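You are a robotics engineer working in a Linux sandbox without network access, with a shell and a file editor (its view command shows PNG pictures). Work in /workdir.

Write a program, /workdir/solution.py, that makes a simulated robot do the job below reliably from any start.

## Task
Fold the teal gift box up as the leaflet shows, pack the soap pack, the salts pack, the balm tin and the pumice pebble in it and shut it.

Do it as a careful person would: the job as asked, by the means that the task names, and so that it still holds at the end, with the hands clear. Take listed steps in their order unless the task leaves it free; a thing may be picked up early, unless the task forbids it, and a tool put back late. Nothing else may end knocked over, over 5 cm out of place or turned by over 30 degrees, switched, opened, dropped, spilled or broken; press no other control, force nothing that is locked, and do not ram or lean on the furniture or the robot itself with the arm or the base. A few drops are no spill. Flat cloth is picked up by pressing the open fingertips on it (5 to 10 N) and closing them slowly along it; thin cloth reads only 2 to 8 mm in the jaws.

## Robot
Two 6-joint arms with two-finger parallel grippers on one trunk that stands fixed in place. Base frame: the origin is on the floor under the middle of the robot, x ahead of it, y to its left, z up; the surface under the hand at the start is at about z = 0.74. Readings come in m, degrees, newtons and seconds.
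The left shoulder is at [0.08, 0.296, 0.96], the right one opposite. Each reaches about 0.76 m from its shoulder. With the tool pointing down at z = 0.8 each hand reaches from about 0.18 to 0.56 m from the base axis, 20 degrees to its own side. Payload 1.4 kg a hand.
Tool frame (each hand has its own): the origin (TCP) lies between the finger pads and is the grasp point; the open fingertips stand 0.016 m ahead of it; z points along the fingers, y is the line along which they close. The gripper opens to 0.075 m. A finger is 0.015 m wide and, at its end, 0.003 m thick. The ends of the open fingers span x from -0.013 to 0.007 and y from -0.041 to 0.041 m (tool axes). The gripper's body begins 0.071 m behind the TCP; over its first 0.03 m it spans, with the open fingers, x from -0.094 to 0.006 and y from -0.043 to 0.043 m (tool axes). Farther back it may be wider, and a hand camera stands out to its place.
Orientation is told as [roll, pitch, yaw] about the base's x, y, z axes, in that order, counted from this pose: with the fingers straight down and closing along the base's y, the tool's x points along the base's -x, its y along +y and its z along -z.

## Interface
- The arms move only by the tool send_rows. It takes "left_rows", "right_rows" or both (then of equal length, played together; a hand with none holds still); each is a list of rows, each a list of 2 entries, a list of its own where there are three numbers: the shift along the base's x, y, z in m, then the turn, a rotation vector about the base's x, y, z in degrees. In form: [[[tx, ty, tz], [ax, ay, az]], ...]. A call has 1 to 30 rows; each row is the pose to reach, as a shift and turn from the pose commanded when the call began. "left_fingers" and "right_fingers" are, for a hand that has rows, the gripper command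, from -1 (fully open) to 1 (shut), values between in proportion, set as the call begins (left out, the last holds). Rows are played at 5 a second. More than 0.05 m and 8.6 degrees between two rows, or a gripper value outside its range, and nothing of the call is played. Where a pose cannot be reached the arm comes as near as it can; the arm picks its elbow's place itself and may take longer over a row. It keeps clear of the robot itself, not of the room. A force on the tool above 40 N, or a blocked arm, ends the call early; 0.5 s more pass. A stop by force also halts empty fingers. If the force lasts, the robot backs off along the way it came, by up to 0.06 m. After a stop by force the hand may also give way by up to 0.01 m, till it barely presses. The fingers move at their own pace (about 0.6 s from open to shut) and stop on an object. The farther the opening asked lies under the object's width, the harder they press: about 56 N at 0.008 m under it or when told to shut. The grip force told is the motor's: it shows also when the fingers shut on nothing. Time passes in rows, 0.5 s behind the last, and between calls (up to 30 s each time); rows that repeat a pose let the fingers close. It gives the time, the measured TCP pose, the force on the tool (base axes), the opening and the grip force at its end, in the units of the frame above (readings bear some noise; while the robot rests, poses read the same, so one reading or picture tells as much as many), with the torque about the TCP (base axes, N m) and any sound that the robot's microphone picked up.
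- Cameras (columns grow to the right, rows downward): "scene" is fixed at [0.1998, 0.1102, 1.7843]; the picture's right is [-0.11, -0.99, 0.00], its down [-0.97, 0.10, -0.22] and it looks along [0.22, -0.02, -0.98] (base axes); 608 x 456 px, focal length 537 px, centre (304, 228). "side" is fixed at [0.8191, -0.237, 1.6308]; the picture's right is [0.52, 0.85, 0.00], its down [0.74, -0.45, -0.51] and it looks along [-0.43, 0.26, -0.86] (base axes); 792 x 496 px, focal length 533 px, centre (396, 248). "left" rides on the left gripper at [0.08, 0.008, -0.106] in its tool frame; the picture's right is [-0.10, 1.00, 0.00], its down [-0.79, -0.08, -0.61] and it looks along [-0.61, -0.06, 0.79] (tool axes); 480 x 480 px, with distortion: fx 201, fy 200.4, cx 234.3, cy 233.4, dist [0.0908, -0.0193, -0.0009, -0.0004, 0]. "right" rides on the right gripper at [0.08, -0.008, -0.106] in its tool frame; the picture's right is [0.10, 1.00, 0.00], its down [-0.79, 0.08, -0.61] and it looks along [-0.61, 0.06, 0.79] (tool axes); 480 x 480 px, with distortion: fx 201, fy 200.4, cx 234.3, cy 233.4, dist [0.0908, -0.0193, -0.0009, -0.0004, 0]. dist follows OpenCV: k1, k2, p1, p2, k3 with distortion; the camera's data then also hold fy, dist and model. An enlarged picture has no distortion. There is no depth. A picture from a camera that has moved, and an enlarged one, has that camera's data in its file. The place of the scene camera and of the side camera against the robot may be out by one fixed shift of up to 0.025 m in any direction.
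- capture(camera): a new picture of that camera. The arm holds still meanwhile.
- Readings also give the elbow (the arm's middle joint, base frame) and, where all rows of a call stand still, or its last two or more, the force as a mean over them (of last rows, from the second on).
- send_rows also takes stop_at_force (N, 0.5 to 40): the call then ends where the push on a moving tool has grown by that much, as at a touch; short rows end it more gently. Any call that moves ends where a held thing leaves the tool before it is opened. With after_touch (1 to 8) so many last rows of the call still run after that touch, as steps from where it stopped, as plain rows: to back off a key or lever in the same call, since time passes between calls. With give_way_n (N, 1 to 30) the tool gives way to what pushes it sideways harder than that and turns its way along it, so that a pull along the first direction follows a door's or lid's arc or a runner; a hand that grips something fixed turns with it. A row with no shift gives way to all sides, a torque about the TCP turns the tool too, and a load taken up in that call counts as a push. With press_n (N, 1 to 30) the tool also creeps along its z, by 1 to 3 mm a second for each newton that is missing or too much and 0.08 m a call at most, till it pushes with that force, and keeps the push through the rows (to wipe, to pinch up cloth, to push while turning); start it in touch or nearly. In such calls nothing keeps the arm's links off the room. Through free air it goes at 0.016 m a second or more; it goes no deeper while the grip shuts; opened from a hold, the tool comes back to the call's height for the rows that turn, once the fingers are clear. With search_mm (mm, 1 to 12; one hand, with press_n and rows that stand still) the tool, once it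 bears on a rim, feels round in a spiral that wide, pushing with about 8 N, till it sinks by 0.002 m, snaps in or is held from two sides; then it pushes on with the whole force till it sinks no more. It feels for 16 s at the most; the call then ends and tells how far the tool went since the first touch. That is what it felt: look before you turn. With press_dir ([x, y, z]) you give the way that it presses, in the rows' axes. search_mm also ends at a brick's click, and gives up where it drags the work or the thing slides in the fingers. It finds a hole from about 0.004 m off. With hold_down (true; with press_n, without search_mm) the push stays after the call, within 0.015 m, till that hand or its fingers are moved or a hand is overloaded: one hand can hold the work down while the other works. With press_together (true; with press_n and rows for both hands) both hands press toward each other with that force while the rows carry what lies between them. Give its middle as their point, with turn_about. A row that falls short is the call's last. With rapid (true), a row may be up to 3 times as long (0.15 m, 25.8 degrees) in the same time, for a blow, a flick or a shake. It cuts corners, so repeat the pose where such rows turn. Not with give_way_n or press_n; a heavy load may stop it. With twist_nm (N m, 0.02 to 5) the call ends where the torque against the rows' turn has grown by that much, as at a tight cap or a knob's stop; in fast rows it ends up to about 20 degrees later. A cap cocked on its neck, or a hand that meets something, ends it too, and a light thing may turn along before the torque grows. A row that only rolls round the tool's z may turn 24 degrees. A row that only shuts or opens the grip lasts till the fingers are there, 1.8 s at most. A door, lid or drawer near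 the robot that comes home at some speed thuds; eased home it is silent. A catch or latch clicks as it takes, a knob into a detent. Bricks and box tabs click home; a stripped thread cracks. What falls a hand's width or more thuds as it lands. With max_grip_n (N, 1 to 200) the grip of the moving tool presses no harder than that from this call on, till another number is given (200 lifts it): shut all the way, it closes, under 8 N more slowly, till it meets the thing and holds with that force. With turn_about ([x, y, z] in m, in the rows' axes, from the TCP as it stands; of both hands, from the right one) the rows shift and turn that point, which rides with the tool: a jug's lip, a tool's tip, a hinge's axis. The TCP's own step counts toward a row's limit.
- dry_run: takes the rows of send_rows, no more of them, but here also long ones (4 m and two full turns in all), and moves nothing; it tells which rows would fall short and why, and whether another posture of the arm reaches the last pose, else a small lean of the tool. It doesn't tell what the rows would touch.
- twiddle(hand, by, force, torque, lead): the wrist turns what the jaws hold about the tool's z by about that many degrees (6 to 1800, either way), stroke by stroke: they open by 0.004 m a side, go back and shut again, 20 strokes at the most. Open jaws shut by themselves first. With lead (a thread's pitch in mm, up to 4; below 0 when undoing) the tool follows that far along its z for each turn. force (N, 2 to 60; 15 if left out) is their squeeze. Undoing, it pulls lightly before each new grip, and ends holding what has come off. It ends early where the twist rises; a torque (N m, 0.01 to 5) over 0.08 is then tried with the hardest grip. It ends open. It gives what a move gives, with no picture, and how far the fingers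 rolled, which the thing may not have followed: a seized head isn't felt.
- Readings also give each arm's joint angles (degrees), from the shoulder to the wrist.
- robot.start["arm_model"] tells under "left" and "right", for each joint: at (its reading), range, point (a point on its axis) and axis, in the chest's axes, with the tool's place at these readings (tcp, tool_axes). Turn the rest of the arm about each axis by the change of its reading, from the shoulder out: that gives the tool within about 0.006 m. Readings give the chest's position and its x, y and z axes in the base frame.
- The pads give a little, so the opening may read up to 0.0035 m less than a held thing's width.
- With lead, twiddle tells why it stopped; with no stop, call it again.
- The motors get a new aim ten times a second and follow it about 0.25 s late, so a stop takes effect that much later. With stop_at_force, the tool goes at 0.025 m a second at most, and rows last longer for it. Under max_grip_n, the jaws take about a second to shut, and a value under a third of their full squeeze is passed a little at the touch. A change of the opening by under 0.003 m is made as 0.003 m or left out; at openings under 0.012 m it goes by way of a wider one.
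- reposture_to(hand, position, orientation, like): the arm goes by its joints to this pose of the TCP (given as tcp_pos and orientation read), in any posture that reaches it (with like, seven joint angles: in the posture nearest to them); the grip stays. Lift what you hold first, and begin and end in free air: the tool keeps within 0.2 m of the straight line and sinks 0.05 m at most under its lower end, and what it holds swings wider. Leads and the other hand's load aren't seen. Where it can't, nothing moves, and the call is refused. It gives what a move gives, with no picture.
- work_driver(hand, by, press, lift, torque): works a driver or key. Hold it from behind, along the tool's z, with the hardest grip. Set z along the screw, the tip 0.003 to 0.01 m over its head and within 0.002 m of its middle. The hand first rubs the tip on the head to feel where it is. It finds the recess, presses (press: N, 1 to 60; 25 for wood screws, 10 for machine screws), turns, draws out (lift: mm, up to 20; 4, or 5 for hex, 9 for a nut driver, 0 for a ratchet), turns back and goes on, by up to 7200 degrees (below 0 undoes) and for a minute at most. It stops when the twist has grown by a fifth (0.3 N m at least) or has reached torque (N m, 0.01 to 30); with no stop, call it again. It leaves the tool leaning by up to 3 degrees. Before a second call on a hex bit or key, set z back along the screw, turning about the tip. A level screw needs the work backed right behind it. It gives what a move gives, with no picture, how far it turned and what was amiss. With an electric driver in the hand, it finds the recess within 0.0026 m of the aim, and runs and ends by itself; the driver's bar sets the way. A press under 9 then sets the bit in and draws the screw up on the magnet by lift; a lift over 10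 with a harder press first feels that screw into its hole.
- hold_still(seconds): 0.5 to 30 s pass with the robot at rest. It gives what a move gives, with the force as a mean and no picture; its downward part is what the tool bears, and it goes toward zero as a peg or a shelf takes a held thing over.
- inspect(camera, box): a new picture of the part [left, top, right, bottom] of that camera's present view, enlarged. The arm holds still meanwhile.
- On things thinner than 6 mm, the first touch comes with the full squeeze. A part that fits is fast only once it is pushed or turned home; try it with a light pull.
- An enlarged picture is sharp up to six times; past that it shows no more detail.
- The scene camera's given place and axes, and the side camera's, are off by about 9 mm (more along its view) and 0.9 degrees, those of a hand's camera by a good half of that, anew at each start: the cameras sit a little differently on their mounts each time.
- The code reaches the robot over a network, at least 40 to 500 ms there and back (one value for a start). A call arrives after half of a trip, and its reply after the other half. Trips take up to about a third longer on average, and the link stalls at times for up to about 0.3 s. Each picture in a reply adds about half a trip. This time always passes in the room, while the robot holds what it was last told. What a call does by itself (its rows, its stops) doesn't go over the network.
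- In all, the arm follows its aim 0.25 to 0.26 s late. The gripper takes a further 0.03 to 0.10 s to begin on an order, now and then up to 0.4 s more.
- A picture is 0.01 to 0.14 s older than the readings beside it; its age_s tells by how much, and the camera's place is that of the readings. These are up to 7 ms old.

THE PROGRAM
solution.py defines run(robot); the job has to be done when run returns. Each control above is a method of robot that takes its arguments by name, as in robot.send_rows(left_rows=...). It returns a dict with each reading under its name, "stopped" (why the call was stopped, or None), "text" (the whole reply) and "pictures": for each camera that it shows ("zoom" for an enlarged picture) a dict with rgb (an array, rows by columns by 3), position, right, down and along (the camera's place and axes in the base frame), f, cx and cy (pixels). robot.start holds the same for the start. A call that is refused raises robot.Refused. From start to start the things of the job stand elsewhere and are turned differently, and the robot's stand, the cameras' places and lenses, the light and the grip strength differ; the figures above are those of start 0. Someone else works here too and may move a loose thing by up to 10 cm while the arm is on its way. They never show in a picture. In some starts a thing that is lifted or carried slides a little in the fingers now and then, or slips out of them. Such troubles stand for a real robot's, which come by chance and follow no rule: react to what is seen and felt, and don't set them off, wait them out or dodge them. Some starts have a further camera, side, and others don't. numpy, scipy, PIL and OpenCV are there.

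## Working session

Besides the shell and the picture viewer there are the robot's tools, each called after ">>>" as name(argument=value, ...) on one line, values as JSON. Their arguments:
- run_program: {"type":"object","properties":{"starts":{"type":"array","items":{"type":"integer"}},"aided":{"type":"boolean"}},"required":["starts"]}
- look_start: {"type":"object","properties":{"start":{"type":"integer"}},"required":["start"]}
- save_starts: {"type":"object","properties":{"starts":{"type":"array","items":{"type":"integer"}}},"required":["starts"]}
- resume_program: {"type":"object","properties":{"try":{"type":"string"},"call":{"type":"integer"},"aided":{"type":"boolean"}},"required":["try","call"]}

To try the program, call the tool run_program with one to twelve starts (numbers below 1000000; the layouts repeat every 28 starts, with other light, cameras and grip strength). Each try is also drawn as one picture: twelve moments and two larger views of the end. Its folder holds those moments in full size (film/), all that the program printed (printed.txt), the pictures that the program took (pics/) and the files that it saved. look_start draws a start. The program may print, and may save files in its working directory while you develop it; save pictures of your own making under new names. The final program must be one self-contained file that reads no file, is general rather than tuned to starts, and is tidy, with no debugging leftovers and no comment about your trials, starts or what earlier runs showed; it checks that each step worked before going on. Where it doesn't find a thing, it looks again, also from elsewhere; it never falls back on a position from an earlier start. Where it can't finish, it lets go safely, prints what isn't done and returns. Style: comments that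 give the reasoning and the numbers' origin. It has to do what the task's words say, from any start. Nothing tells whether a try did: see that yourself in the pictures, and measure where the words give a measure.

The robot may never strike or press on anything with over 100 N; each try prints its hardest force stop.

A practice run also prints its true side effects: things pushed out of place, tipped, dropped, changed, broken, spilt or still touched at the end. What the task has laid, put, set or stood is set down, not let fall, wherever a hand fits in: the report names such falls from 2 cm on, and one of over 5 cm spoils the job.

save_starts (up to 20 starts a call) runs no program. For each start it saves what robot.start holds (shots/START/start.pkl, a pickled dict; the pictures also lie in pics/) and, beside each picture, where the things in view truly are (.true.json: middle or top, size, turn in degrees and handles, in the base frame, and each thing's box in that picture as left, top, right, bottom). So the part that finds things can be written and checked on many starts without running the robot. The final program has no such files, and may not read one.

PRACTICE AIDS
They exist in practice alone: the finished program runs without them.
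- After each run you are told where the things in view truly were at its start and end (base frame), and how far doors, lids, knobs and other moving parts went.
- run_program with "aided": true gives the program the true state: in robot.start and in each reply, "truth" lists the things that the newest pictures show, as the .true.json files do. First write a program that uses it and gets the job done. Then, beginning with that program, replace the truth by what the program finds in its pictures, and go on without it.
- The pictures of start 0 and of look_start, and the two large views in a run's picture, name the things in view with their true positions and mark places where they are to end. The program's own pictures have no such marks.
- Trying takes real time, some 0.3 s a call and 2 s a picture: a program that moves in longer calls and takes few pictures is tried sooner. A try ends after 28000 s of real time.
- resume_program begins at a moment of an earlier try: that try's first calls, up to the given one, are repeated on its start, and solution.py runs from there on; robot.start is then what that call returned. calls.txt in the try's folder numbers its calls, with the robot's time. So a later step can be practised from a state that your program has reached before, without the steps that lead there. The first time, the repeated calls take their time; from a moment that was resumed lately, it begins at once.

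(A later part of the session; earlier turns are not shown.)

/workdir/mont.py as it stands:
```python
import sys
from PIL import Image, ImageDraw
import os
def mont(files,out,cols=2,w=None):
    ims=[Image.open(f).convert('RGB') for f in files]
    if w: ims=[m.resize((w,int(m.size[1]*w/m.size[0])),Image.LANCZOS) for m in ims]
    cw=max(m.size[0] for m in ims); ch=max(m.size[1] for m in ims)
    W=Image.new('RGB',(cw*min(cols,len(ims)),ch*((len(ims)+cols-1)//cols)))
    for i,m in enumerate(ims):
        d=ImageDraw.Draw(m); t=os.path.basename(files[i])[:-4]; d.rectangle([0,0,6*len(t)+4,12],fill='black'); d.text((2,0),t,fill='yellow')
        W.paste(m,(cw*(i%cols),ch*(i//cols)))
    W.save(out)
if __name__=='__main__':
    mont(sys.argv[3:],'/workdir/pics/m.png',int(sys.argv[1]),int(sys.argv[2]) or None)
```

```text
truly, at the start (base frame, m): teal gift box middle [0.47, 0.074, 0.741], turned 152.0 degrees; soap pack middle [0.42, 0.405, 0.751], turned 177.0 degrees; teal gift box inside top [0.469, 0.072, 0.743], turned 152.0 degrees; salts pack middle [0.589, -0.354, 0.751], turned -65.0 degrees; balm tin middle [0.426, -0.321, 0.75], turned -135.0 degrees; pumice pebble middle [0.534, 0.407, 0.751], turned 178.0 degrees; teal gift box lid middle [0.363, -0.126, 0.741], turned to 0.0 degrees (shut 90.0, open 0.0); teal gift box right lid wing middle [0.26, -0.074, 0.741], turned to 0.0 degrees (shut 90.0, open 0.0); teal gift box right front ear middle [0.414, 0.237, 0.741], turned to -0.0 degrees (shut 90.0, open 0.0); teal gift box right side middle [0.359, 0.133, 0.741], turned to 0.0 degrees (shut 90.0, open 0.0); teal gift box lid flap middle [0.313, -0.219, 0.741], turned to 0.0 degrees (shut 90.0, open 0.0); teal gift box back wall middle [0.415, -0.028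, 0.741], turned to -0.0 degrees (shut 90.0, open 0.0); teal gift box right back ear middle [0.305, 0.031, 0.741], turned to 0.0 degrees (shut 90.0, open 0.0); teal gift box left lid wing middle [0.464, -0.183, 0.741], turned to 0.0 degrees (shut 90.0, open 0.0); teal gift box front wall middle [0.524, 0.176, 0.741], turned to -0.0 degrees (shut 90.0, open 0.0); teal gift box left back ear middle [0.526, -0.087, 0.741], turned to 0.0 degrees (shut 90.0, open 0.0)
truly, at the end (base frame, m): teal gift box middle [0.406, 0.081, 0.741], turned 174.0 degrees; soap pack middle [0.453, 0.116, 0.754], turned 175.0 degrees; teal gift box inside top [0.406, 0.08, 0.743], turned 174.0 degrees; salts pack middle [0.448, 0.028, 0.754], turned -6.0 degrees; balm tin middle [0.364, 0.045, 0.753], turned -66.0 degrees; pumice pebble middle [0.361, 0.124, 0.754], turned 175.0 degrees; teal gift box right front ear middle [0.343, 0.176, 0.766], turned to 89.6 degrees (shut 90.0, open 0.0); teal gift box wall top middle [0.415, 0.169, 0.79], turned to 81.7 degrees (shut 90.0, open 0.0); teal gift box front wall middle [0.415, 0.173, 0.766], turned to 89.5 degrees (shut 90.0, open 0.0); teal gift box inner wall middle [0.414, 0.166, 0.767], turned to 97.4 degrees (shut 90.0, open 0.0); teal gift box lid flap middle [0.414, 0.161, 0.763], turned to 85.5 degrees (shut 90.0, open 0.0); teal gift box left front ear middle [0.487, 0.162, 0.766], turned to 89.6 degrees (shut 90.0, open 0.0); teal gift box right side middle [0.305, 0.091, 0.766], turned to 89.6 degrees (shut 90.0, open 0.0); teal gift box right lid wing middle [0.311, 0.086, 0.767], turned to 94.4 degrees (shut 90.0, open 0.0)
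truly, parts that move: teal gift box lid turns from 90 (shut) to 0 (open) degrees: 0 at the start, -2.3 to 94.6 on the way, 92.2 at the end; teal gift box right lid wing turns from 90 (shut) to 0 (open) degrees: 0 at the start, 0 to 158.7 on the way, 94.4 at the end; teal gift box right front ear turns from 90 (shut) to 0 (open) degrees: -0 at the start, -20.8 to 143.6 on the way, 89.6 at the end; teal gift box right side turns from 90 (shut) to 0 (open) degrees: 0 at the start, 0 to 145 on the way, 89.6 at the end; teal gift box lid flap turns from 90 (shut) to 0 (open) degrees: 0 at the start, 0 to 118.8 on the way, 85.5 at the end; teal gift box back wall turns from 90 (shut) to 0 (open) degrees: -0 at the start, -1.4 to 90.6 on the way, 90 at the end; teal gift box right back ear turns from 90 (shut) to 0 (open) degrees: 0 at the start, -21.2 to 154.8 on the way, 90.4 at the end; teal gift box left lid wing turns from 90 (shut) to 0 (open) degrees: 0 at the start, 0 to 148.6 on the way, 88.4 at the end

start 46: the program ran to its end; ended at 1171 s after 555 calls; force stops 1, the hardest at 40 N; side effects: none; picture: runs/090_start46/film.png
truly, at the start (base frame, m): teal gift box middle [0.482, 0.116, 0.741], turned 176.0 degrees; soap pack middle [0.49, 0.378, 0.751], turned -66.0 degrees; teal gift box inside top [0.482, 0.114, 0.743], turned 176.0 degrees; salts pack middle [0.614, -0.32, 0.751], turned -153.0 degrees; balm tin middle [0.485, -0.344, 0.75], turned -81.0 degrees; pumice pebble middle [0.597, 0.376, 0.751], turned 65.0 degrees; teal gift box right lid wing middle [0.352, -0.106, 0.741], turned to 0.0 degrees (shut 90.0, open 0.0); teal gift box right side middle [0.357, 0.124, 0.741], turned to 0.0 degrees (shut 90.0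, open 0.0); teal gift box right front ear middle [0.365, 0.241, 0.741], turned to -0.0 degrees (shut 90.0, open 0.0); teal gift box right back ear middle [0.35, 0.009, 0.741], turned to 0.0 degrees (shut 90.0, open 0.0); teal gift box lid middle [0.468, -0.11, 0.741], turned to 0.0 degrees (shut 90.0, open 0.0); teal gift box front wall middle [0.49, 0.231, 0.741], turned to -0.0 degrees (shut 90.0, open 0.0); teal gift box wall top middle [0.492, 0.259, 0.741], turned to -0.0 degrees (shut 90.0, open 0.0); teal gift box inner wall middle [0.493, 0.286, 0.741], turned to 0.0 degrees (shut 90.0, open 0.0); teal gift box lid flap middle [0.461, -0.216, 0.741], turned to 0.0 degrees (shut 90.0, open 0.0); teal gift box back wall middle [0.475, 0.0, 0.741], turned to -0.0 degrees (shut 90.0, open 0.0)
truly, at the end (base frame, m): teal gift box middle [0.412, 0.06, 0.741], turned 175.0 degrees; soap pack middle [0.46, 0.092, 0.754], turned -6.0 degrees; teal gift box inside top [0.412, 0.058, 0.743], turned 175.0 degrees; salts pack middle [0.454, 0.014, 0.754], turned 175.0 degrees; balm tin middle [0.366, 0.021, 0.753], turned -16.0 degrees; pumice pebble middle [0.372, 0.096, 0.754], turned -4.0 degrees; teal gift box right front ear middle [0.348, 0.155, 0.766], turned to 89.6 degrees (shut 90.0, open 0.0); teal gift box wall top middle [0.42, 0.148, 0.79], turned to 82.5 degrees (shut 90.0, open 0.0); teal gift box front wall middle [0.42, 0.151, 0.766], turned to 89.4 degrees (shut 90.0, open 0.0); teal gift box inner wall middle [0.42, 0.144, 0.767], turned to 96.6 degrees (shut 90.0, open 0.0); teal gift box lid flap middle [0.419, 0.14, 0.763], turned to 86.0 degrees (shut 90.0, open 0.0); teal gift box left front ear middle [0.492, 0.141, 0.766], turned to 89.6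 degrees (shut 90.0, open 0.0)
truly, parts that move: teal gift box right lid wing turns from 90 (shut) to 0 (open) degrees: 0 at the start, 0 to 157.3 on the way, 93.7 at the end; teal gift box right side turns from 90 (shut) to 0 (open) degrees: 0 at the start, 0 to 143.5 on the way, 89.6 at the end; teal gift box right front ear turns from 90 (shut) to 0 (open) degrees: -0 at the start, -16.9 to 138.6 on the way, 89.6 at the end; teal gift box right back ear turns from 90 (shut) to 0 (open) degrees: 0 at the start, -17.2 to 156.1 on the way, 91 at the end; teal gift box lid turns from 90 (shut) to 0 (open) degrees: 0 at the start, -3 to 93.8 on the way, 93.8 at the end; teal gift box front wall turns from 90 (shut) to 0 (open) degrees: -0 at the start, -1.9 to 90.6 on the way, 89.4 at the end; teal gift box wall top turns from 90 (shut) to 0 (open) degrees: -0 at the start, -0 to 86.2 on the way, 82.5 at the end; teal gift box inner wall turns from 90 (shut) to 0 (open) degrees: 0 at the start, 0 to 129.3 on the way, 96.6 at the end

start 47: the program ran to its end; ended at 1447 s after 577 calls; force stops 0; side effects: none; picture: runs/090_start47/film.png
truly, at the start (base frame, m): teal gift box middle [0.47, 0.028, 0.741], turned -168.0 degrees; soap pack middle [0.441, 0.291, 0.751], turned -100.0 degrees; teal gift box inside top [0.47, 0.027, 0.743], turned -168.0 degrees; salts pack middle [0.594, -0.403, 0.751], turned 73.0 degrees; balm tin middle [0.452, -0.427, 0.75], turned 142.0 degrees; pumice pebble middle [0.564, 0.356, 0.751], turned -144.0 degrees; teal gift box right front ear middle [0.324, 0.118, 0.741], turned to -0.0 degrees (shut 90.0, open 0.0); teal gift box wall top middle [0.441, 0.169, 0.741], turned to -0.0 degrees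 (shut 90.0, open 0.0); teal gift box inner wall middle [0.436, 0.195, 0.741], turned to 0.0 degrees (shut 90.0, open 0.0); teal gift box front wall middle [0.447, 0.142, 0.741], turned to -0.0 degrees (shut 90.0, open 0.0); teal gift box right side middle [0.347, 0.003, 0.741], turned to 0.0 degrees (shut 90.0, open 0.0); teal gift box right back ear middle [0.37, -0.11, 0.741], turned to 0.0 degrees (shut 90.0, open 0.0); teal gift box left front ear middle [0.57, 0.168, 0.741], turned to -0.0 degrees (shut 90.0, open 0.0); teal gift box lid flap middle [0.536, -0.297, 0.741], turned to 0.0 degrees (shut 90.0, open 0.0); teal gift box right lid wing middle [0.402, -0.22, 0.741], turned to 0.0 degrees (shut 90.0, open 0.0); teal gift box back wall middle [0.493, -0.085, 0.741], turned to -0.0 degrees (shut 90.0, open 0.0)
truly, at the end (base frame, m): teal gift box middle [0.394, 0.026, 0.741], turned -162.0 degrees; soap pack middle [0.426, 0.093, 0.754], turned -155.0 degrees; teal gift box inside top [0.395, 0.025, 0.743], turned -162.0 degrees; salts pack middle [0.594, -0.403, 0.751], turned 73.0 degrees; balm tin middle [0.452, -0.427, 0.75], turned 142.0 degrees; pumice pebble middle [0.349, 0.06, 0.754], turned -172.0 degrees; teal gift box right lid wing middle [0.376, -0.221, 0.766], turned to 93.4 degrees (shut 90.0, open 0.0); teal gift box lid flap middle [0.495, -0.278, 0.768], turned to 64.1 degrees (shut 90.0, open 0.0); teal gift box lid middle [0.466, -0.188, 0.747], turned to -2.1 degrees (shut 90.0, open 0.0); teal gift box wall top middle [0.367, 0.11, 0.79], turned to 82.2 degrees (shut 90.0, open 0.0); teal gift box front wall middle [0.366, 0.114, 0.766], turned to 89.5 degrees (shut 90.0, open 0.0); teal gift box inner wall middle [0.368, 0.107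, 0.767], turned to 96.8 degrees (shut 90.0, open 0.0); teal gift box left front ear middle [0.435, 0.133, 0.766], turned to 89.6 degrees (shut 90.0, open 0.0)
truly, parts that move: teal gift box right front ear turns from 90 (shut) to 0 (open) degrees: -0 at the start, -20.8 to 143.1 on the way, 89.6 at the end; teal gift box wall top turns from 90 (shut) to 0 (open) degrees: -0 at the start, -0 to 84.6 on the way, 82.2 at the end; teal gift box inner wall turns from 90 (shut) to 0 (open) degrees: 0 at the start, 0 to 133.5 on the way, 96.8 at the end; teal gift box front wall turns from 90 (shut) to 0 (open) degrees: -0 at the start, -1.5 to 90.6 on the way, 89.5 at the end; teal gift box right side turns from 90 (shut) to 0 (open) degrees: 0 at the start, 0 to 145 on the way, 88.9 at the end; teal gift box right back ear turns from 90 (shut) to 0 (open) degrees: 0 at the start, -21.2 to 154.3 on the way, 91 at the end; teal gift box left front ear turns from 90 (shut) to 0 (open) degrees: -0 at the start, -33.9 to 143.7 on the way, 89.6 at the end; teal gift box lid flap turns from 90 (shut) to 0 (open) degrees: 0 at the start, 0 to 119.3 on the way, 64.1 at the end

start 49: the program ran to its end; ended at 1597 s after 778 calls; force stops 3, the hardest at 52 N; side effects: none; picture: runs/090_start49/film.png
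truly, at the start (base frame, m): teal gift box middle [0.487, 0.108, 0.741], turned 163.0 degrees; soap pack middle [0.424, 0.346, 0.751], turned -93.0 degrees; teal gift box inside top [0.487, 0.106, 0.743], turned 163.0 degrees; salts pack middle [0.583, -0.395, 0.751], turned 135.0 degrees; balm tin middle [0.487, -0.38, 0.75], turned 177.0 degrees; pumice pebble middle [0.624, 0.339, 0.751], turned 159.0 degrees; teal gift box lid flap middle [0.39, -0.21, 0.741], turned to 0.0 degrees (shut 90.0, open 0.0); teal gift box right front ear middle [0.402, 0.257, 0.741], turned to -0.0 degrees (shut 90.0, open 0.0); teal gift box right side middle [0.367, 0.144, 0.741], turned to 0.0 degrees (shut 90.0, open 0.0); teal gift box inner wall middle [0.537, 0.27, 0.741], turned to 0.0 degrees (shut 90.0, open 0.0); teal gift box wall top middle [0.529, 0.244, 0.741], turned to -0.0 degrees (shut 90.0, open 0.0); teal gift box lid middle [0.421, -0.109, 0.741], turned to 0.0 degrees (shut 90.0, open 0.0)
truly, at the end (base frame, m): teal gift box middle [0.411, 0.053, 0.741], turned 175.0 degrees; soap pack middle [0.421, 0.347, 0.751], turned -98.0 degrees; teal gift box inside top [0.411, 0.052, 0.743], turned 175.0 degrees; salts pack middle [0.583, -0.395, 0.751], turned 135.0 degrees; balm tin middle [0.364, 0.025, 0.753], turned 55.0 degrees; pumice pebble middle [0.465, 0.012, 0.754], turned 176.0 degrees; teal gift box left back ear middle [0.478, -0.04, 0.766], turned to 92.8 degrees (shut 90.0, open 0.0); teal gift box left side middle [0.513, 0.044, 0.766], turned to 89.2 degrees (shut 90.0, open 0.0); teal gift box back wall middle [0.401, -0.062, 0.744], turned to 7.0 degrees (shut 90.0, open 0.0); teal gift box wall top middle [0.42, 0.141, 0.79], turned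 to 87.6 degrees (shut 90.0, open 0.0); teal gift box right back ear middle [0.329, -0.027, 0.766], turned to 91.6 degrees (shut 90.0, open 0.0); teal gift box left front ear middle [0.492, 0.135, 0.766], turned to 89.6 degrees (shut 90.0, open 0.0); teal gift box inner wall middle [0.419, 0.138, 0.766], turned to 91.5 degrees (shut 90.0, open 0.0); teal gift box front wall middle [0.42, 0.145, 0.766], turned to 89.4 degrees (shut 90.0, open 0.0); teal gift box right side middle [0.31, 0.062, 0.766], turned to 89.1 degrees (shut 90.0, open 0.0); teal gift box right front ear middle [0.347, 0.148, 0.766], turned to 89.6 degrees (shut 90.0, open 0.0)
truly, parts that move: teal gift box lid flap turns from 90 (shut) to 0 (open) degrees: 0 at the start, 0 to 118.6 on the way, 63.5 at the end; teal gift box right front ear turns from 90 (shut) to 0 (open) degrees: -0 at the start, -20.6 to 143.8 on the way, 89.6 at the end; teal gift box right side turns from 90 (shut) to 0 (open) degrees: 0 at the start, 0 to 144.9 on the way, 89.1 at the end; teal gift box inner wall turns from 90 (shut) to 0 (open) degrees: 0 at the start, -0.1 to 134.2 on the way, 91.5 at the end; teal gift box wall top turns from 90 (shut) to 0 (open) degrees: -0 at the start, -0 to 89.1 on the way, 87.6 at the end; teal gift box lid turns from 90 (shut) to 0 (open) degrees: 0 at the start, -2.2 to 7.9 on the way, -2.1 at the end; teal gift box front wall turns from 90 (shut) to 0 (open) degrees: -0 at the start, -2 to 90.6 on the way, 89.4 at the end; teal gift box right lid wing turns from 90 (shut) to 0 (open) degrees: 0 at the start, 0 to 166.6 on the way, 100.1 at the end

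start 51: the program ran to its end; ended at 1368 s after 648 calls; force stops 5, the hardest at 47 N; side effects: none; picture: runs/090_start51/film.png
truly, at the start (base frame, m): teal gift box middle [0.485, 0.096, 0.741], turned -176.0 degrees; soap pack middle [0.349, 0.397, 0.751], turned -10.0 degrees; teal gift box inside top [0.486, 0.095, 0.743], turned -176.0 degrees; salts pack middle [0.516, -0.351, 0.751], turned 60.0 degrees; balm tin middle [0.389, -0.378, 0.75], turned 165.0 degrees; pumice pebble middle [0.507, 0.388, 0.751], turned 83.0 degrees; teal gift box right lid wing middle [0.384, -0.14, 0.741], turned to 0.0 degrees (shut 90.0, open 0.0); teal gift box right back ear middle [0.367, -0.026, 0.741], turned to 0.0 degrees (shut 90.0, open 0.0); teal gift box right front ear middle [0.353, 0.206, 0.741], turned to -0.0 degrees (shut 90.0, open 0.0); teal gift box right side middle [0.36, 0.089, 0.741], turned to 0.0 degrees (shut 90.0, open 0.0); teal gift box lid middle [0.499, -0.129, 0.741], turned to 0.0 degrees (shut 90.0, open 0.0); teal gift box back wall middle [0.493, -0.019, 0.741], turned to -0.0 degrees (shut 90.0, open 0.0); teal gift box front wall middle [0.478, 0.212, 0.741], turned to -0.0 degrees (shut 90.0, open 0.0); teal gift box wall top middle [0.476, 0.239, 0.741], turned to -0.0 degrees (shut 90.0, open 0.0); teal gift box lid flap middle [0.506, -0.235, 0.741], turned to 0.0 degrees (shut 90.0, open 0.0); teal gift box inner wall middle [0.475, 0.266, 0.741], turned to 0.0 degrees (shut 90.0, open 0.0)
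truly, at the end (base frame, m): teal gift box middle [0.44, 0.065, 0.741], turned 171.0 degrees; soap pack middle [0.485, 0.096, 0.754], turned -10.0 degrees; teal gift box inside top [0.44, 0.063, 0.743], turned 171.0 degrees; salts pack middle [0.471, 0.021, 0.754], turned -9.0 degrees; balm tin middle [0.391, 0.033, 0.753], turned -128.0 degrees; pumice pebble middle [0.401, 0.11, 0.754], turned -10.0 degrees; teal gift box right front ear middle [0.382, 0.164, 0.766], turned to 89.6 degrees (shut 90.0, open 0.0); teal gift box wall top middle [0.454, 0.153, 0.79], turned to 83.8 degrees (shut 90.0, open 0.0); teal gift box front wall middle [0.454, 0.156, 0.766], turned to 89.4 degrees (shut 90.0, open 0.0); teal gift box inner wall middle [0.453, 0.149, 0.767], turned to 95.3 degrees (shut 90.0, open 0.0); teal gift box lid flap middle [0.453, 0.145, 0.763], turned to 86.2 degrees (shut 90.0, open 0.0); teal gift box right side middle [0.339, 0.081, 0.766], turned to 89.5 degrees (shut 90.0, open 0.0); teal gift box right lid wing middle [0.345, 0.076, 0.768], turned to 94.7 degrees (shut 90.0, open 0.0)
truly, parts that move: teal gift box right lid wing turns from 90 (shut) to 0 (open) degrees: 0 at the start, 0 to 159.2 on the way, 94.7 at the end; teal gift box right back ear turns from 90 (shut) to 0 (open) degrees: 0 at the start, -22 to 157.8 on the way, 91.2 at the end; teal gift box right front ear turns from 90 (shut) to 0 (open) degrees: -0 at the start, -21.6 to 140.5 on the way, 89.6 at the end; teal gift box right side turns from 90 (shut) to 0 (open) degrees: 0 at the start, 0 to 145.3 on the way, 89.5 at the end; teal gift box lid turns from 90 (shut) to 0 (open) degrees: 0 at the start, -4.5 to 94.2 on the way, 93.7 at the end; teal gift box back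 wall turns from 90 (shut) to 0 (open) degrees: -0 at the start, -1.7 to 90.6 on the way, 88.4 at the end; teal gift box front wall turns from 90 (shut) to 0 (open) degrees: -0 at the start, -2.6 to 90.6 on the way, 89.4 at the end; teal gift box wall top turns from 90 (shut) to 0 (open) degrees: -0 at the start, -0 to 88.7 on the way, 83.8 at the end

start 53: the program ran to its end; ended at 377 s after 147 calls; force stops 0; side effects: gift box inner is still touched; picture: runs/090_start53/film.png
truly, at the start (base frame, m): teal gift box middle [0.489, 0.01, 0.741], turned 149.0 degrees; soap pack middle [0.427, 0.257, 0.751], turned -25.0 degrees; teal gift box inside top [0.488, 0.008, 0.743], turned 149.0 degrees; salts pack middle [0.594, -0.414, 0.751], turned -87.0 degrees; balm tin middle [0.393, -0.455, 0.75], turned 139.0 degrees; pumice pebble middle [0.55, 0.279, 0.751], turned -170.0 degrees; teal gift box right lid wing middle [0.272, -0.128, 0.741], turned to 0.0 degrees (shut 90.0, open 0.0); teal gift box lid middle [0.373, -0.185, 0.741], turned to -0.0 degrees (shut 90.0, open 0.0); teal gift box right back ear middle [0.322, -0.025, 0.741], turned to 0.0 degrees (shut 90.0, open 0.0); teal gift box back wall middle [0.429, -0.09, 0.741], turned to -0.0 degrees (shut 90.0, open 0.0); teal gift box lid flap middle [0.319, -0.276, 0.741], turned to 0.0 degrees (shut 90.0, open 0.0); teal gift box right side middle [0.381, 0.074, 0.741], turned to 0.0 degrees (shut 90.0, open 0.0); teal gift box left lid wing middle [0.471, -0.246, 0.741], turned to 0.0 degrees (shut 90.0, open 0.0); teal gift box left back ear middle [0.537, -0.153, 0.741], turned to 0.0 degrees (shut 90.0, open 0.0); teal gift box right front ear middle [0.441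, 0.175, 0.741], turned to -0.0 degrees (shut 90.0, open 0.0); teal gift box left side middle [0.597, -0.054, 0.741], turned to 0.0 degrees (shut 90.0, open 0.0)
truly, at the end (base frame, m): teal gift box middle [0.389, -0.009, 0.742], turned -179.0 degrees; soap pack middle [0.415, 0.262, 0.751], turned -37.0 degrees; teal gift box inside top [0.39, -0.011, 0.743], turned -179.0 degrees; salts pack middle [0.594, -0.414, 0.751], turned -87.0 degrees; balm tin middle [0.393, -0.455, 0.75], turned 139.0 degrees; pumice pebble middle [0.55, 0.279, 0.751], turned -170.0 degrees; teal gift box inner wall middle [0.386, 0.161, 0.741], turned to 0.0 degrees (shut 90.0, open 0.0); teal gift box wall top middle [0.387, 0.134, 0.741], turned to -0.0 degrees (shut 90.0, open 0.0); teal gift box front wall middle [0.387, 0.106, 0.742], turned to 0.0 degrees (shut 90.0, open 0.0); teal gift box left front ear middle [0.461, 0.082, 0.767], turned to 87.0 degrees (shut 90.0, open 0.0); teal gift box right front ear middle [0.279, 0.106, 0.765], turned to -10.7 degrees (shut 90.0, open 0.0); teal gift box left side middle [0.492, -0.007, 0.766], turned to 87.4 degrees (shut 90.0, open 0.0); teal gift box right side middle [0.287, -0.011, 0.766], turned to 86.6 degrees (shut 90.0, open 0.0); teal gift box right back ear middle [0.284, -0.126, 0.765], turned to -11.0 degrees (shut 90.0, open 0.0); teal gift box left back ear middle [0.499, -0.122, 0.765], turned to -11.0 degrees (shut 90.0, open 0.0); teal gift box back wall middle [0.392, -0.125, 0.742], turned to -0.0 degrees (shut 90.0, open 0.0)
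truly, parts that move: teal gift box right lid wing turns from 90 (shut) to 0 (open) degrees: 0 at the start, 0 to 0 on the way, 0 at the end; teal gift box lid turns from 90 (shut) to 0 (open) degrees: -0 at the start, -0.2 to 0.1 on the way, 0 at the end; teal gift box right back ear turns from 90 (shut) to 0 (open) degrees: 0 at the start, -24.1 to 0 on the way, -11 at the end; teal gift box back wall turns from 90 (shut) to 0 (open) degrees: -0 at the start, -1 to 1 on the way, -0 at the end; teal gift box lid flap turns from 90 (shut) to 0 (open) degrees: 0 at the start, 0 to 88.5 on the way, 48.9 at the end; teal gift box right side turns from 90 (shut) to 0 (open) degrees: 0 at the start, 0 to 146.1 on the way, 86.6 at the end; teal gift box left lid wing turns from 90 (shut) to 0 (open) degrees: 0 at the start, 0 to 0.1 on the way, 0.1 at the end; teal gift box left back ear turns from 90 (shut) to 0 (open) degrees: 0 at the start, -24.1 to 0.4 on the way, -11 at the end
```

```bash
cd /workdir; for d in runs/090_*; do echo "== $d $(grep -c LOST $d/out.txt) LOST; $(grep MARK $d/out.txt | awk '{printf "%s%s ",$2,$3}') $(grep -E 'GIVEUP|Error| shut' $d/out.txt | cut -c1-80)"; grep -E 'twist|wing held' $d/out.txt | sed -E 's/ (fw|wt|iw|fs|ns|ffe|nfe|fbe|nbe|lf|nW)[-?0-9]+\/-?[0-9]+//g; s/ r p.* w/ w/; s/ [FB]\[[^]]*\]//g' | tr '\n' ';'; echo; done
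```

```text
== runs/090_start29 0 LOST; a16 b51 c86 d155 e206 f239 g304 h322 j433 k446 l597 m630  630 shut 1.00 
322 twist [26, -7, 27, 29] ;
== runs/090_start31 0 LOST; a16 b49 c136 d176 e215 f248 g313 h331 j438 k451 l520 m553  553 shut 0.99 
331 twist [17, 7, 24, 24] ;339 wing held w2.2 g58 bw33/3;340 twisted w2.2 g58 fW63/-0;346 after twist bw12/11 fW31/30;
== runs/090_start33 0 LOST; a16 b74 c128 d168 e206 f239 g305 h323 j522 k535 l618 m651  651 shut 0.97 
323 twist [13, 5, 23, 23] ;331 wing held w2.2 g55 bw33/4;332 twisted w2.2 g55 fW63/0;338 after twist bw12/12 fW31/32;
== runs/090_start34 0 LOST; a16 b70 c125 d182 e221 f262 g550 h582 j685 k698 l783 m816  816 shut 0.98 
582 twist [24, 14, 26, 27] ;590 wing held w2.0 g61 bw32/5;591 twisted w2.0 g60 fW65/-0;597 after twist bw13/12 fW32/32;
== runs/090_start39 0 LOST; a16 b76 c129 d169 e207 f241  GIVEUP the inner wall's tabs do not go into their slots

== runs/090_start43 0 LOST; a15 b96 c132 d172 e227 f260 g311 h329 j468 k481  GIVEUP not packed: salts pack, soap pack
329 twist [15, 20, 25, 25] ;337 wing held w2.1 g50 bw33/4;338 twisted w2.1 g51 fW64/0;344 after twist bw13/12 fW31/33;
== runs/090_start45 0 LOST; a16 b49 c124 d164 e215 f248 g299 h317 j436 k449 l532 m565  565 shut 1.00 
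317 twist [26, 20, 26, 27] ;325 wing held w2.1 g57 bw33/3;326 twisted w2.1 g57 l3/0 fW64/-0;332 after twist bw11/10 fW32/32;
== runs/090_start46 0 LOST; a16 b81 c130 d170 e208 f241 g308 h326 j423 k436 l522 m555  555 shut 1.00 
326 twist [23, 2, 26, 26] ;334 wing held w2.1 g56 bw34/4;335 twisted w2.1 g56 fW64/0;341 after twist bw12/12 fW31/31;
== runs/090_start47 1 LOST; a16 b72 c118 d175 e231 f279 g329 h347 j444 k457  GIVEUP the box is not seen in the shape it should have
347 twist [4, 11, 17, 23] ;355 wing held w1.9 g59 bw33/4;356 twisted w1.9 g59 fW64/0;362 after twist bw12/12 fW32/32;
== runs/090_start49 1 LOST; a16 b72 c121 d161 e199 f232 g297 h315 j456 k469  GIVEUP not packed: pumice pebble, soap pack
315 twist [20, 19, 24, 24] ;323 wing held w2.2 g56 bw34/4;324 twisted w2.2 g56 fW63/0;330 after twist bw13/13 fW31/32;
== runs/090_start51 0 LOST; a16 b95 c151 d191 e229 f262 g328 h349 j532 k545 l615 m648  648 shut 0.98 
349 twist [22, 1, 27, 27] ;362 after twist fW?/4;
== runs/090_start53 0 LOST; a16 b51 c118  GIVEUP the right arm does not get to where it is needed
```

```bash
cd /workdir; cat > q.sh <<'E'
# q.sh rundir frommark tomark : log part without crease angles
sed -n "/MARK $2/,/MARK ${3:-zz}/p" /workdir/runs/$1/out.txt | sed -E 's/ [a-zA-Z]+[-?0-9]+\/-?[0-9]+//g; s/ F\[[^]]*\]//; s/\[ +/[/g' | tr -s ' ' | cut -c1-130
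E
chmod +x q.sh; ./q.sh 090_start53 c; ./q.sh 090_start43 k | sed -E 's/ B\[[^]]*\]//' | head -56
```

```text
MARK c 118 T276 [391. -7. 1.]
118 ear far front ear left [1, 0] top 146 
128 grip l p[102 132 36] e[1 0 4] w1.9 g55 B[-2 -2 0]
133 over l p[78 49 38] e[0 -3 5] w1.9 g55 B[-2 -3 0]
138 ear B[-2 -3 0]
138 ear near front ear right [-1, 0] top 146 
138 hold left [60. 170.] z[-0. -0.2 -1. ] x[-0. -1. 0.2] 2 
 >> 143 right hand out of reach, : row 22 (row 22: the other arm; short by 0.036 m and 5.0 degrees)
 >> 145 right hand out of reach, : row 11 (row 11: the other arm; short by 0.038 m and 5.0 degrees)
 >> 147 right hand out of reach, : row 11 (row 11: the other arm; short by 0.041 m and 6.0 degrees)
GIVEUP the right arm does not get to where it is needed
MARK k 481 T1026 [403. 55. 16.]
481 flap lid flap right c[-40. -312.6] f[-1. 0.] lean 0 0..60 
487 up w14 g0 t0 I(1 4)
488 grasp w2 g50 t1 I(2 14)
490 carried [400.6 44. -5.5] to [406. 50. -6.]
492 carried [407.5 48.3 -6.4] to [406. 50. -6.]
496 free
501 things so[10 0 0] pu[8 -1 1] sa[5 4 0] ba[8 3 -38]
501 so:-270 pu:-275 sa:-408 ba:-415 
501 pack soap pack 10 
503 things so[8 3 1]
506 took l p[-8 298 3] e[-1 1 -2] w0.0 g0 
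513 things pu[8 -1 1] so[10 0 0] sa[5 4 1] ba[8 3 -30]
513 pu:-275 so:-314 sa:-408 ba:-415 
513 pack balm tin 10 
515 things ba[10 2 13]
518 took r p[96 -468 4] e[-1 -3 -1] w50.4 g12
520 brought r p[-52 -41 70] e[-5 -5 0] w50.4 g12
522 put r p[-46 -37 9] e[1 -1 3] w50.4 g11 
529 things ba[8 -2 -88] pu[8 -1 1] so[9 0 1] sa[5 4 0]
529 ba:3 pu:-275 so:-314 sa:-408 
529 pack salts pack 8 
531 things sa[10 0 0]
534 took r p[221 -440 2] e[2 0 -2] w45.2 g13 
536 brought r p[32 -35 66] e[-7 1 -5] w45.2 g13
538 put r p[44 -41 7] e[5 -5 2] w45.2 g13 
545 things so[-50 -383 -61] ba[8 -1 80] pu[8 -1 1] sa[68 383 62]
545 so:-70 ba:4 pu:-275 sa:-382 
545 pack soap pack 21 
547 things so[-50 -384 -63]
549 took l p[45 -57 31] e[2 -10 24] w74.9 g0
556 things so[-50 -383 -62] ba[8 -1 89] pu[8 -1 1] sa[67 383 62]
556 so:-70 ba:4 pu:-274 sa:-381 
556 pack soap pack 13 
558 things so[-50 -382 -63]
561 took l p[44 -46 5] e[1 0 -2] w45.2 g12 
563 brought l p[40 36 65] e[0 2 -5] w45.2 g12
565 put l p[41 34 5] e[0 1 0] w45.2 g12 
572 things ba[7 -1 -88] sa[8 0 -1] pu[8 -1 1] so[10 0 0]
572 ba:4 sa:-54 pu:-275 so:-314 
572 pack salts pack 23 
574 things sa[13 -1 1]
577 took l p[44 30 5] e[-1 -1 -3] w45.2 g12 
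579 brought l p[32 -36 69] e[-4 0 -1] w45.2 g12
581 put l p[39 -35 8] e[2 1 2] w45.2 g13 
588 things ba[8 -1 83] so[-54 -370 -63] pu[8 -1 1] sa[72 370 62]
588 ba:4 so:-58 pu:-275 sa:-382 
588 pack soap pack 14 
590 things so[-53 -371 -64]
593 took l p[40 -34 5] e[1 0 -2] w45.2 g12 
595 brought l p[40 36 65] e[-1 3 -6] w45.2 g12
597 put l p[40 33 6] e[-1 0 0] w45.2 g12 
604 things ba[7 -2 -82] sa[9 0 0] pu[8 -1 1] so[9 0 0]
604 ba:4 sa:-57 pu:-275 so:-314 
604 pack salts pack 13 
606 things 
```

```bash
cd /workdir; ./q.sh 090_start47 k | sed -E 's/ B\[[^]]*\]//' | grep -vE 'brought|^[0-9]+ (so|pu|ba|sa):' | tail -22;  ./q.sh 090_start49 k | sed -E 's/ B\[[^]]*\]//' | grep -vE 'brought|^[0-9]+ (so|pu|ba|sa):'| head -30
```

```text
500 took l p[115 320 2] e[0 1 -2] w43.5 g10 
504 put l p[-44 31 10] e[1 -2 5] w43.5 g10 
511 things so[-3 1 2] pu[-3 0 1] sa[0 7 2] ba[280 350 -34]
511 pack balm tin -1 
513 things 
518 things so[-3 1 1] pu[-3 0 1] sa[0 7 2] ba[280 350 -37]
523 took r p[164 -156 0] e[0 2 5] w0.0 g0
530 things so[-3 1 1] pu[-3 0 1] sa[0 7 2] ba[280 350 -33]
530 pack salts pack -2 
 >> 531 left hand out of reach, : row 25 (row 25: joint 4 at its end (1 is at the shoulder); short by 0.022 m and 3.0 
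533 things 
539 things so[-3 1 1] pu[-3 0 1] sa[0 7 2] ba[280 350 -33]
546 took l p[-11 -140 0] e[-3 7 11] w0.0 g45
554 things so[-3 1 2] pu[-2 -1 1] sa[0 6 2] ba[280 350 -33]
554 pack balm tin -9 
 >> 555 left hand out of reach, : row 19 (row 19: joint 4 at its end (1 is at the shoulder); short by 0.015 m and 2.0 
557 things 
562 things so[-2 1 1] pu[-2 -1 0] sa[0 6 2] ba[280 350 -32]
568 took l p[84 28 -2] e[-16 9 6] w2.6 g15
 >> 571 left hand out of reach, : row 2 (row 2: joint 4 at its end (1 is at the shoulder); short by 0.009 m and 2.0 de
575 LOST 0.04
GIVEUP the box is not seen in the shape it should have
MARK k 469 T1054 [416. 59. 8.]
474 things sa[-102 10 39] ba[-39 75 -83]
488 looked around 
488 things sa[-102 10 39] ba[-39 75 -83] so[-6 0 -1] pu[-15 0 0] 
488 flap lid flap right c[40. -312.6] f[-1. 0.] lean 6 0..40 
494 up w14 g0 t0 I(3 3)
495 grasp w2 g56 t0 I(4 12)
497 carried [411.5 76.9 -1.6] to [406. 85. 0.]
499 carried [408.6 84.5 -0.5] to [406. 85. 0.] 
503 free
508 things ba[67 424 -19] so[120 -402 21] sa[-11 -1 -5]
522 looked around 
522 things ba[67 424 -19] so[120 -402 21] sa[-11 -1 -5] pu[-15 0 1] 
522 flap lid flap right c[-40. -312.6] f[-1. 0.] lean 0 0..60 
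528 up w14 g1 t0 I(-0 4)
529 grasp w2 g56 t0 I(0 18)
531 carried [389. 116.9 -12.5] to [392. 120. -13.]
535 free
540 things ba[-165 661 45] sa[-102 10 43]
554 looked around 
554 things ba[-165 661 45] sa[-102 10 43] so[-6 1 -1] pu[-14 1 0] 
554 flap lid flap right c[-40. -312.6] f[-1. 0.] lean -6 -20..50 
560 up w14 g0 t-0 I(-2 8)
561 grasp w2 g56 t-0 I(-4 21)
563 carried [402.4 52.9 -5.4] to [406. 50. -6.]
565 carried [401.8 52.2 -5.2] to [406. 50. -6.]
567 carried [404.5 48.8 -5.7] to [406. 50. -6.] 
571 free
576 things ba[-162 660 68] so[-94 -151 1] sa[-102 10 43]
590 looked around 
```

```bash
cd /workdir
for s in 43 47 49; do ls runs/090_start$s/pics | grep zoom.png | tail -5 | tr '\n' ' '; done; Z(){ ls runs/090_start$1/pics/*zoom.png | tail -$2 | head -$3; }; python3 mont.py 3 420 $(Z 49 4 2) runs/090_start49/pics/004_scene.png $(Z 43 1 1) $(Z 47 4 1) runs/090_start47/pics/004_scene.png
```

```text
792_zoom.png 796_zoom.png 797_zoom.png 798_zoom.png 799_zoom.png 618_zoom.png 630_zoom.png 631_zoom.png 632_zoom.png 634_zoom.png 819_zoom.png 821_zoom.png 822_zoom.png 823_zoom.png 830_zoom.png 
```

View /workdir/pics/m.png

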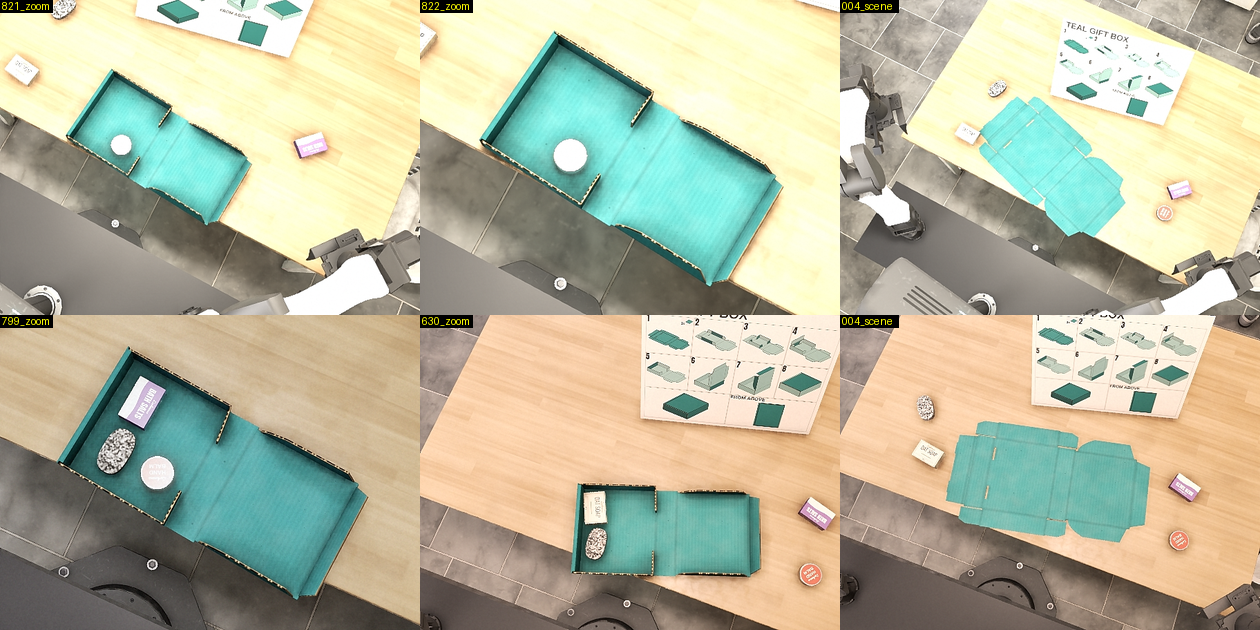

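>>> save_starts(starts=[40,41,42,43,44,45,46,47,48,49,50,51,52,53,54,55,56,57,58,59])

```text
shots/40: start.pkl, pics/000_scene.true.json, pics/000_right.true.json, pics/000_left.true.json, pics/000_side.true.json
shots/41: start.pkl, pics/000_scene.true.json, pics/000_right.true.json, pics/000_left.true.json, pics/000_side.true.json
shots/42: start.pkl, pics/000_scene.true.json, pics/000_right.true.json, pics/000_left.true.json, pics/000_side.true.json
shots/43: start.pkl, pics/000_scene.true.json, pics/000_right.true.json, pics/000_left.true.json, pics/000_side.true.json
shots/44: start.pkl, pics/000_scene.true.json, pics/000_right.true.json, pics/000_left.true.json, pics/000_side.true.json
shots/45: start.pkl, pics/000_scene.true.json, pics/000_right.true.json, pics/000_left.true.json, pics/000_side.true.json
shots/46: start.pkl, pics/000_scene.true.json, pics/000_right.true.json, pics/000_left.true.json, pics/000_side.true.json
shots/47: start.pkl, pics/000_scene.true.json, pics/000_right.true.json, pics/000_left.true.json, pics/000_side.true.json
shots/48: start.pkl, pics/000_scene.true.json, pics/000_right.true.json, pics/000_left.true.json, pics/000_side.true.json
shots/49: start.pkl, pics/000_scene.true.json, pics/000_right.true.json, pics/000_left.true.json, pics/000_side.true.json
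shots/50: start.pkl, pics/000_scene.true.json, pics/000_right.true.json, pics/000_left.true.json, pics/000_side.true.json
shots/51: start.pkl, pics/000_scene.true.json, pics/000_right.true.json, pics/000_left.true.json, pics/000_side.true.json
shots/52: start.pkl, pics/000_scene.true.json, pics/000_right.true.json, pics/000_left.true.json, pics/000_side.true.json
shots/53: start.pkl, pics/000_scene.true.json, pics/000_right.true.json, pics/000_left.true.json, pics/000_side.true.json
shots/54: start.pkl, pics/000_scene.true.json, pics/000_right.true.json, pics/000_left.true.json, pics/000_side.true.json
shots/55: start.pkl, pics/000_scene.true.json, pics/000_right.true.json, pics/000_left.true.json, pics/000_side.true.json
shots/56: start.pkl, pics/000_scene.true.json, pics/000_right.true.json, pics/000_left.true.json, pics/000_side.true.json
shots/57: start.pkl, pics/000_scene.true.json, pics/000_right.true.json, pics/000_left.true.json, pics/000_side.true.json
shots/58: start.pkl, pics/000_scene.true.json, pics/000_right.true.json, pics/000_left.true.json, pics/000_side.true.json
shots/59: start.pkl, pics/000_scene.true.json, pics/000_right.true.json, pics/000_left.true.json, pics/000_side.true.json
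```

>>> save_starts(starts=[60,61,62,63,64,65,66,67,68,69,70,71,72,73,74,75,76,77,78,79])

```text
shots/60: start.pkl, pics/000_scene.true.json, pics/000_right.true.json, pics/000_left.true.json, pics/000_side.true.json
shots/61: start.pkl, pics/000_scene.true.json, pics/000_right.true.json, pics/000_left.true.json, pics/000_side.true.json
shots/62: start.pkl, pics/000_scene.true.json, pics/000_right.true.json, pics/000_left.true.json, pics/000_side.true.json
shots/63: start.pkl, pics/000_scene.true.json, pics/000_right.true.json, pics/000_left.true.json, pics/000_side.true.json
shots/64: start.pkl, pics/000_scene.true.json, pics/000_right.true.json, pics/000_left.true.json, pics/000_side.true.json
shots/65: start.pkl, pics/000_scene.true.json, pics/000_right.true.json, pics/000_left.true.json, pics/000_side.true.json
shots/66: start.pkl, pics/000_scene.true.json, pics/000_right.true.json, pics/000_left.true.json, pics/000_side.true.json
shots/67: start.pkl, pics/000_scene.true.json, pics/000_right.true.json, pics/000_left.true.json, pics/000_side.true.json
shots/68: start.pkl, pics/000_scene.true.json, pics/000_right.true.json, pics/000_left.true.json, pics/000_side.true.json
shots/69: start.pkl, pics/000_scene.true.json, pics/000_right.true.json, pics/000_left.true.json, pics/000_side.true.json
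shots/70: start.pkl, pics/000_scene.true.json, pics/000_right.true.json, pics/000_left.true.json, pics/000_side.true.json
shots/71: start.pkl, pics/000_scene.true.json, pics/000_right.true.json, pics/000_left.true.json, pics/000_side.true.json
shots/72: start.pkl, pics/000_scene.true.json, pics/000_right.true.json, pics/000_left.true.json, pics/000_side.true.json
shots/73: start.pkl, pics/000_scene.true.json, pics/000_right.true.json, pics/000_left.true.json, pics/000_side.true.json
shots/74: start.pkl, pics/000_scene.true.json, pics/000_right.true.json, pics/000_left.true.json, pics/000_side.true.json
shots/75: start.pkl, pics/000_scene.true.json, pics/000_right.true.json, pics/000_left.true.json, pics/000_side.true.json
shots/76: start.pkl, pics/000_scene.true.json, pics/000_right.true.json, pics/000_left.true.json, pics/000_side.true.json
shots/77: start.pkl, pics/000_scene.true.json, pics/000_right.true.json, pics/000_left.true.json, pics/000_side.true.json
shots/78: start.pkl, pics/000_scene.true.json, pics/000_right.true.json, pics/000_left.true.json, pics/000_side.true.json
shots/79: start.pkl, pics/000_scene.true.json, pics/000_right.true.json, pics/000_left.true.json, pics/000_side.true.json
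```

>>> save_starts(starts=[80,81,82,83,84,85,86,87,88,89,90,91,92,93,94,95,96,97,98,99])

```text
shots/80: start.pkl, pics/000_scene.true.json, pics/000_right.true.json, pics/000_left.true.json, pics/000_side.true.json
shots/81: start.pkl, pics/000_scene.true.json, pics/000_right.true.json, pics/000_left.true.json, pics/000_side.true.json
shots/82: start.pkl, pics/000_scene.true.json, pics/000_right.true.json, pics/000_left.true.json, pics/000_side.true.json
shots/83: start.pkl, pics/000_scene.true.json, pics/000_right.true.json, pics/000_left.true.json, pics/000_side.true.json
shots/84: start.pkl, pics/000_scene.true.json, pics/000_right.true.json, pics/000_left.true.json, pics/000_side.true.json
shots/85: start.pkl, pics/000_scene.true.json, pics/000_right.true.json, pics/000_left.true.json, pics/000_side.true.json
shots/86: start.pkl, pics/000_scene.true.json, pics/000_right.true.json, pics/000_left.true.json, pics/000_side.true.json
shots/87: start.pkl, pics/000_scene.true.json, pics/000_right.true.json, pics/000_left.true.json, pics/000_side.true.json
shots/88: start.pkl, pics/000_scene.true.json, pics/000_right.true.json, pics/000_left.true.json, pics/000_side.true.json
shots/89: start.pkl, pics/000_scene.true.json, pics/000_right.true.json, pics/000_left.true.json, pics/000_side.true.json
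shots/90: start.pkl, pics/000_scene.true.json, pics/000_right.true.json, pics/000_left.true.json, pics/000_side.true.json
shots/91: start.pkl, pics/000_scene.true.json, pics/000_right.true.json, pics/000_left.true.json, pics/000_side.true.json
shots/92: start.pkl, pics/000_scene.true.json, pics/000_right.true.json, pics/000_left.true.json, pics/000_side.true.json
shots/93: start.pkl, pics/000_scene.true.json, pics/000_right.true.json, pics/000_left.true.json, pics/000_side.true.json
shots/94: start.pkl, pics/000_scene.true.json, pics/000_right.true.json, pics/000_left.true.json, pics/000_side.true.json
shots/95: start.pkl, pics/000_scene.true.json, pics/000_right.true.json, pics/000_left.true.json, pics/000_side.true.json
shots/96: start.pkl, pics/000_scene.true.json, pics/000_right.true.json, pics/000_left.true.json, pics/000_side.true.json
shots/97: start.pkl, pics/000_scene.true.json, pics/000_right.true.json, pics/000_left.true.json, pics/000_side.true.json
shots/98: start.pkl, pics/000_scene.true.json, pics/000_right.true.json, pics/000_left.true.json, pics/000_side.true.json
shots/99: start.pkl, pics/000_scene.true.json, pics/000_right.true.json, pics/000_left.true.json, pics/000_side.true.json
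```

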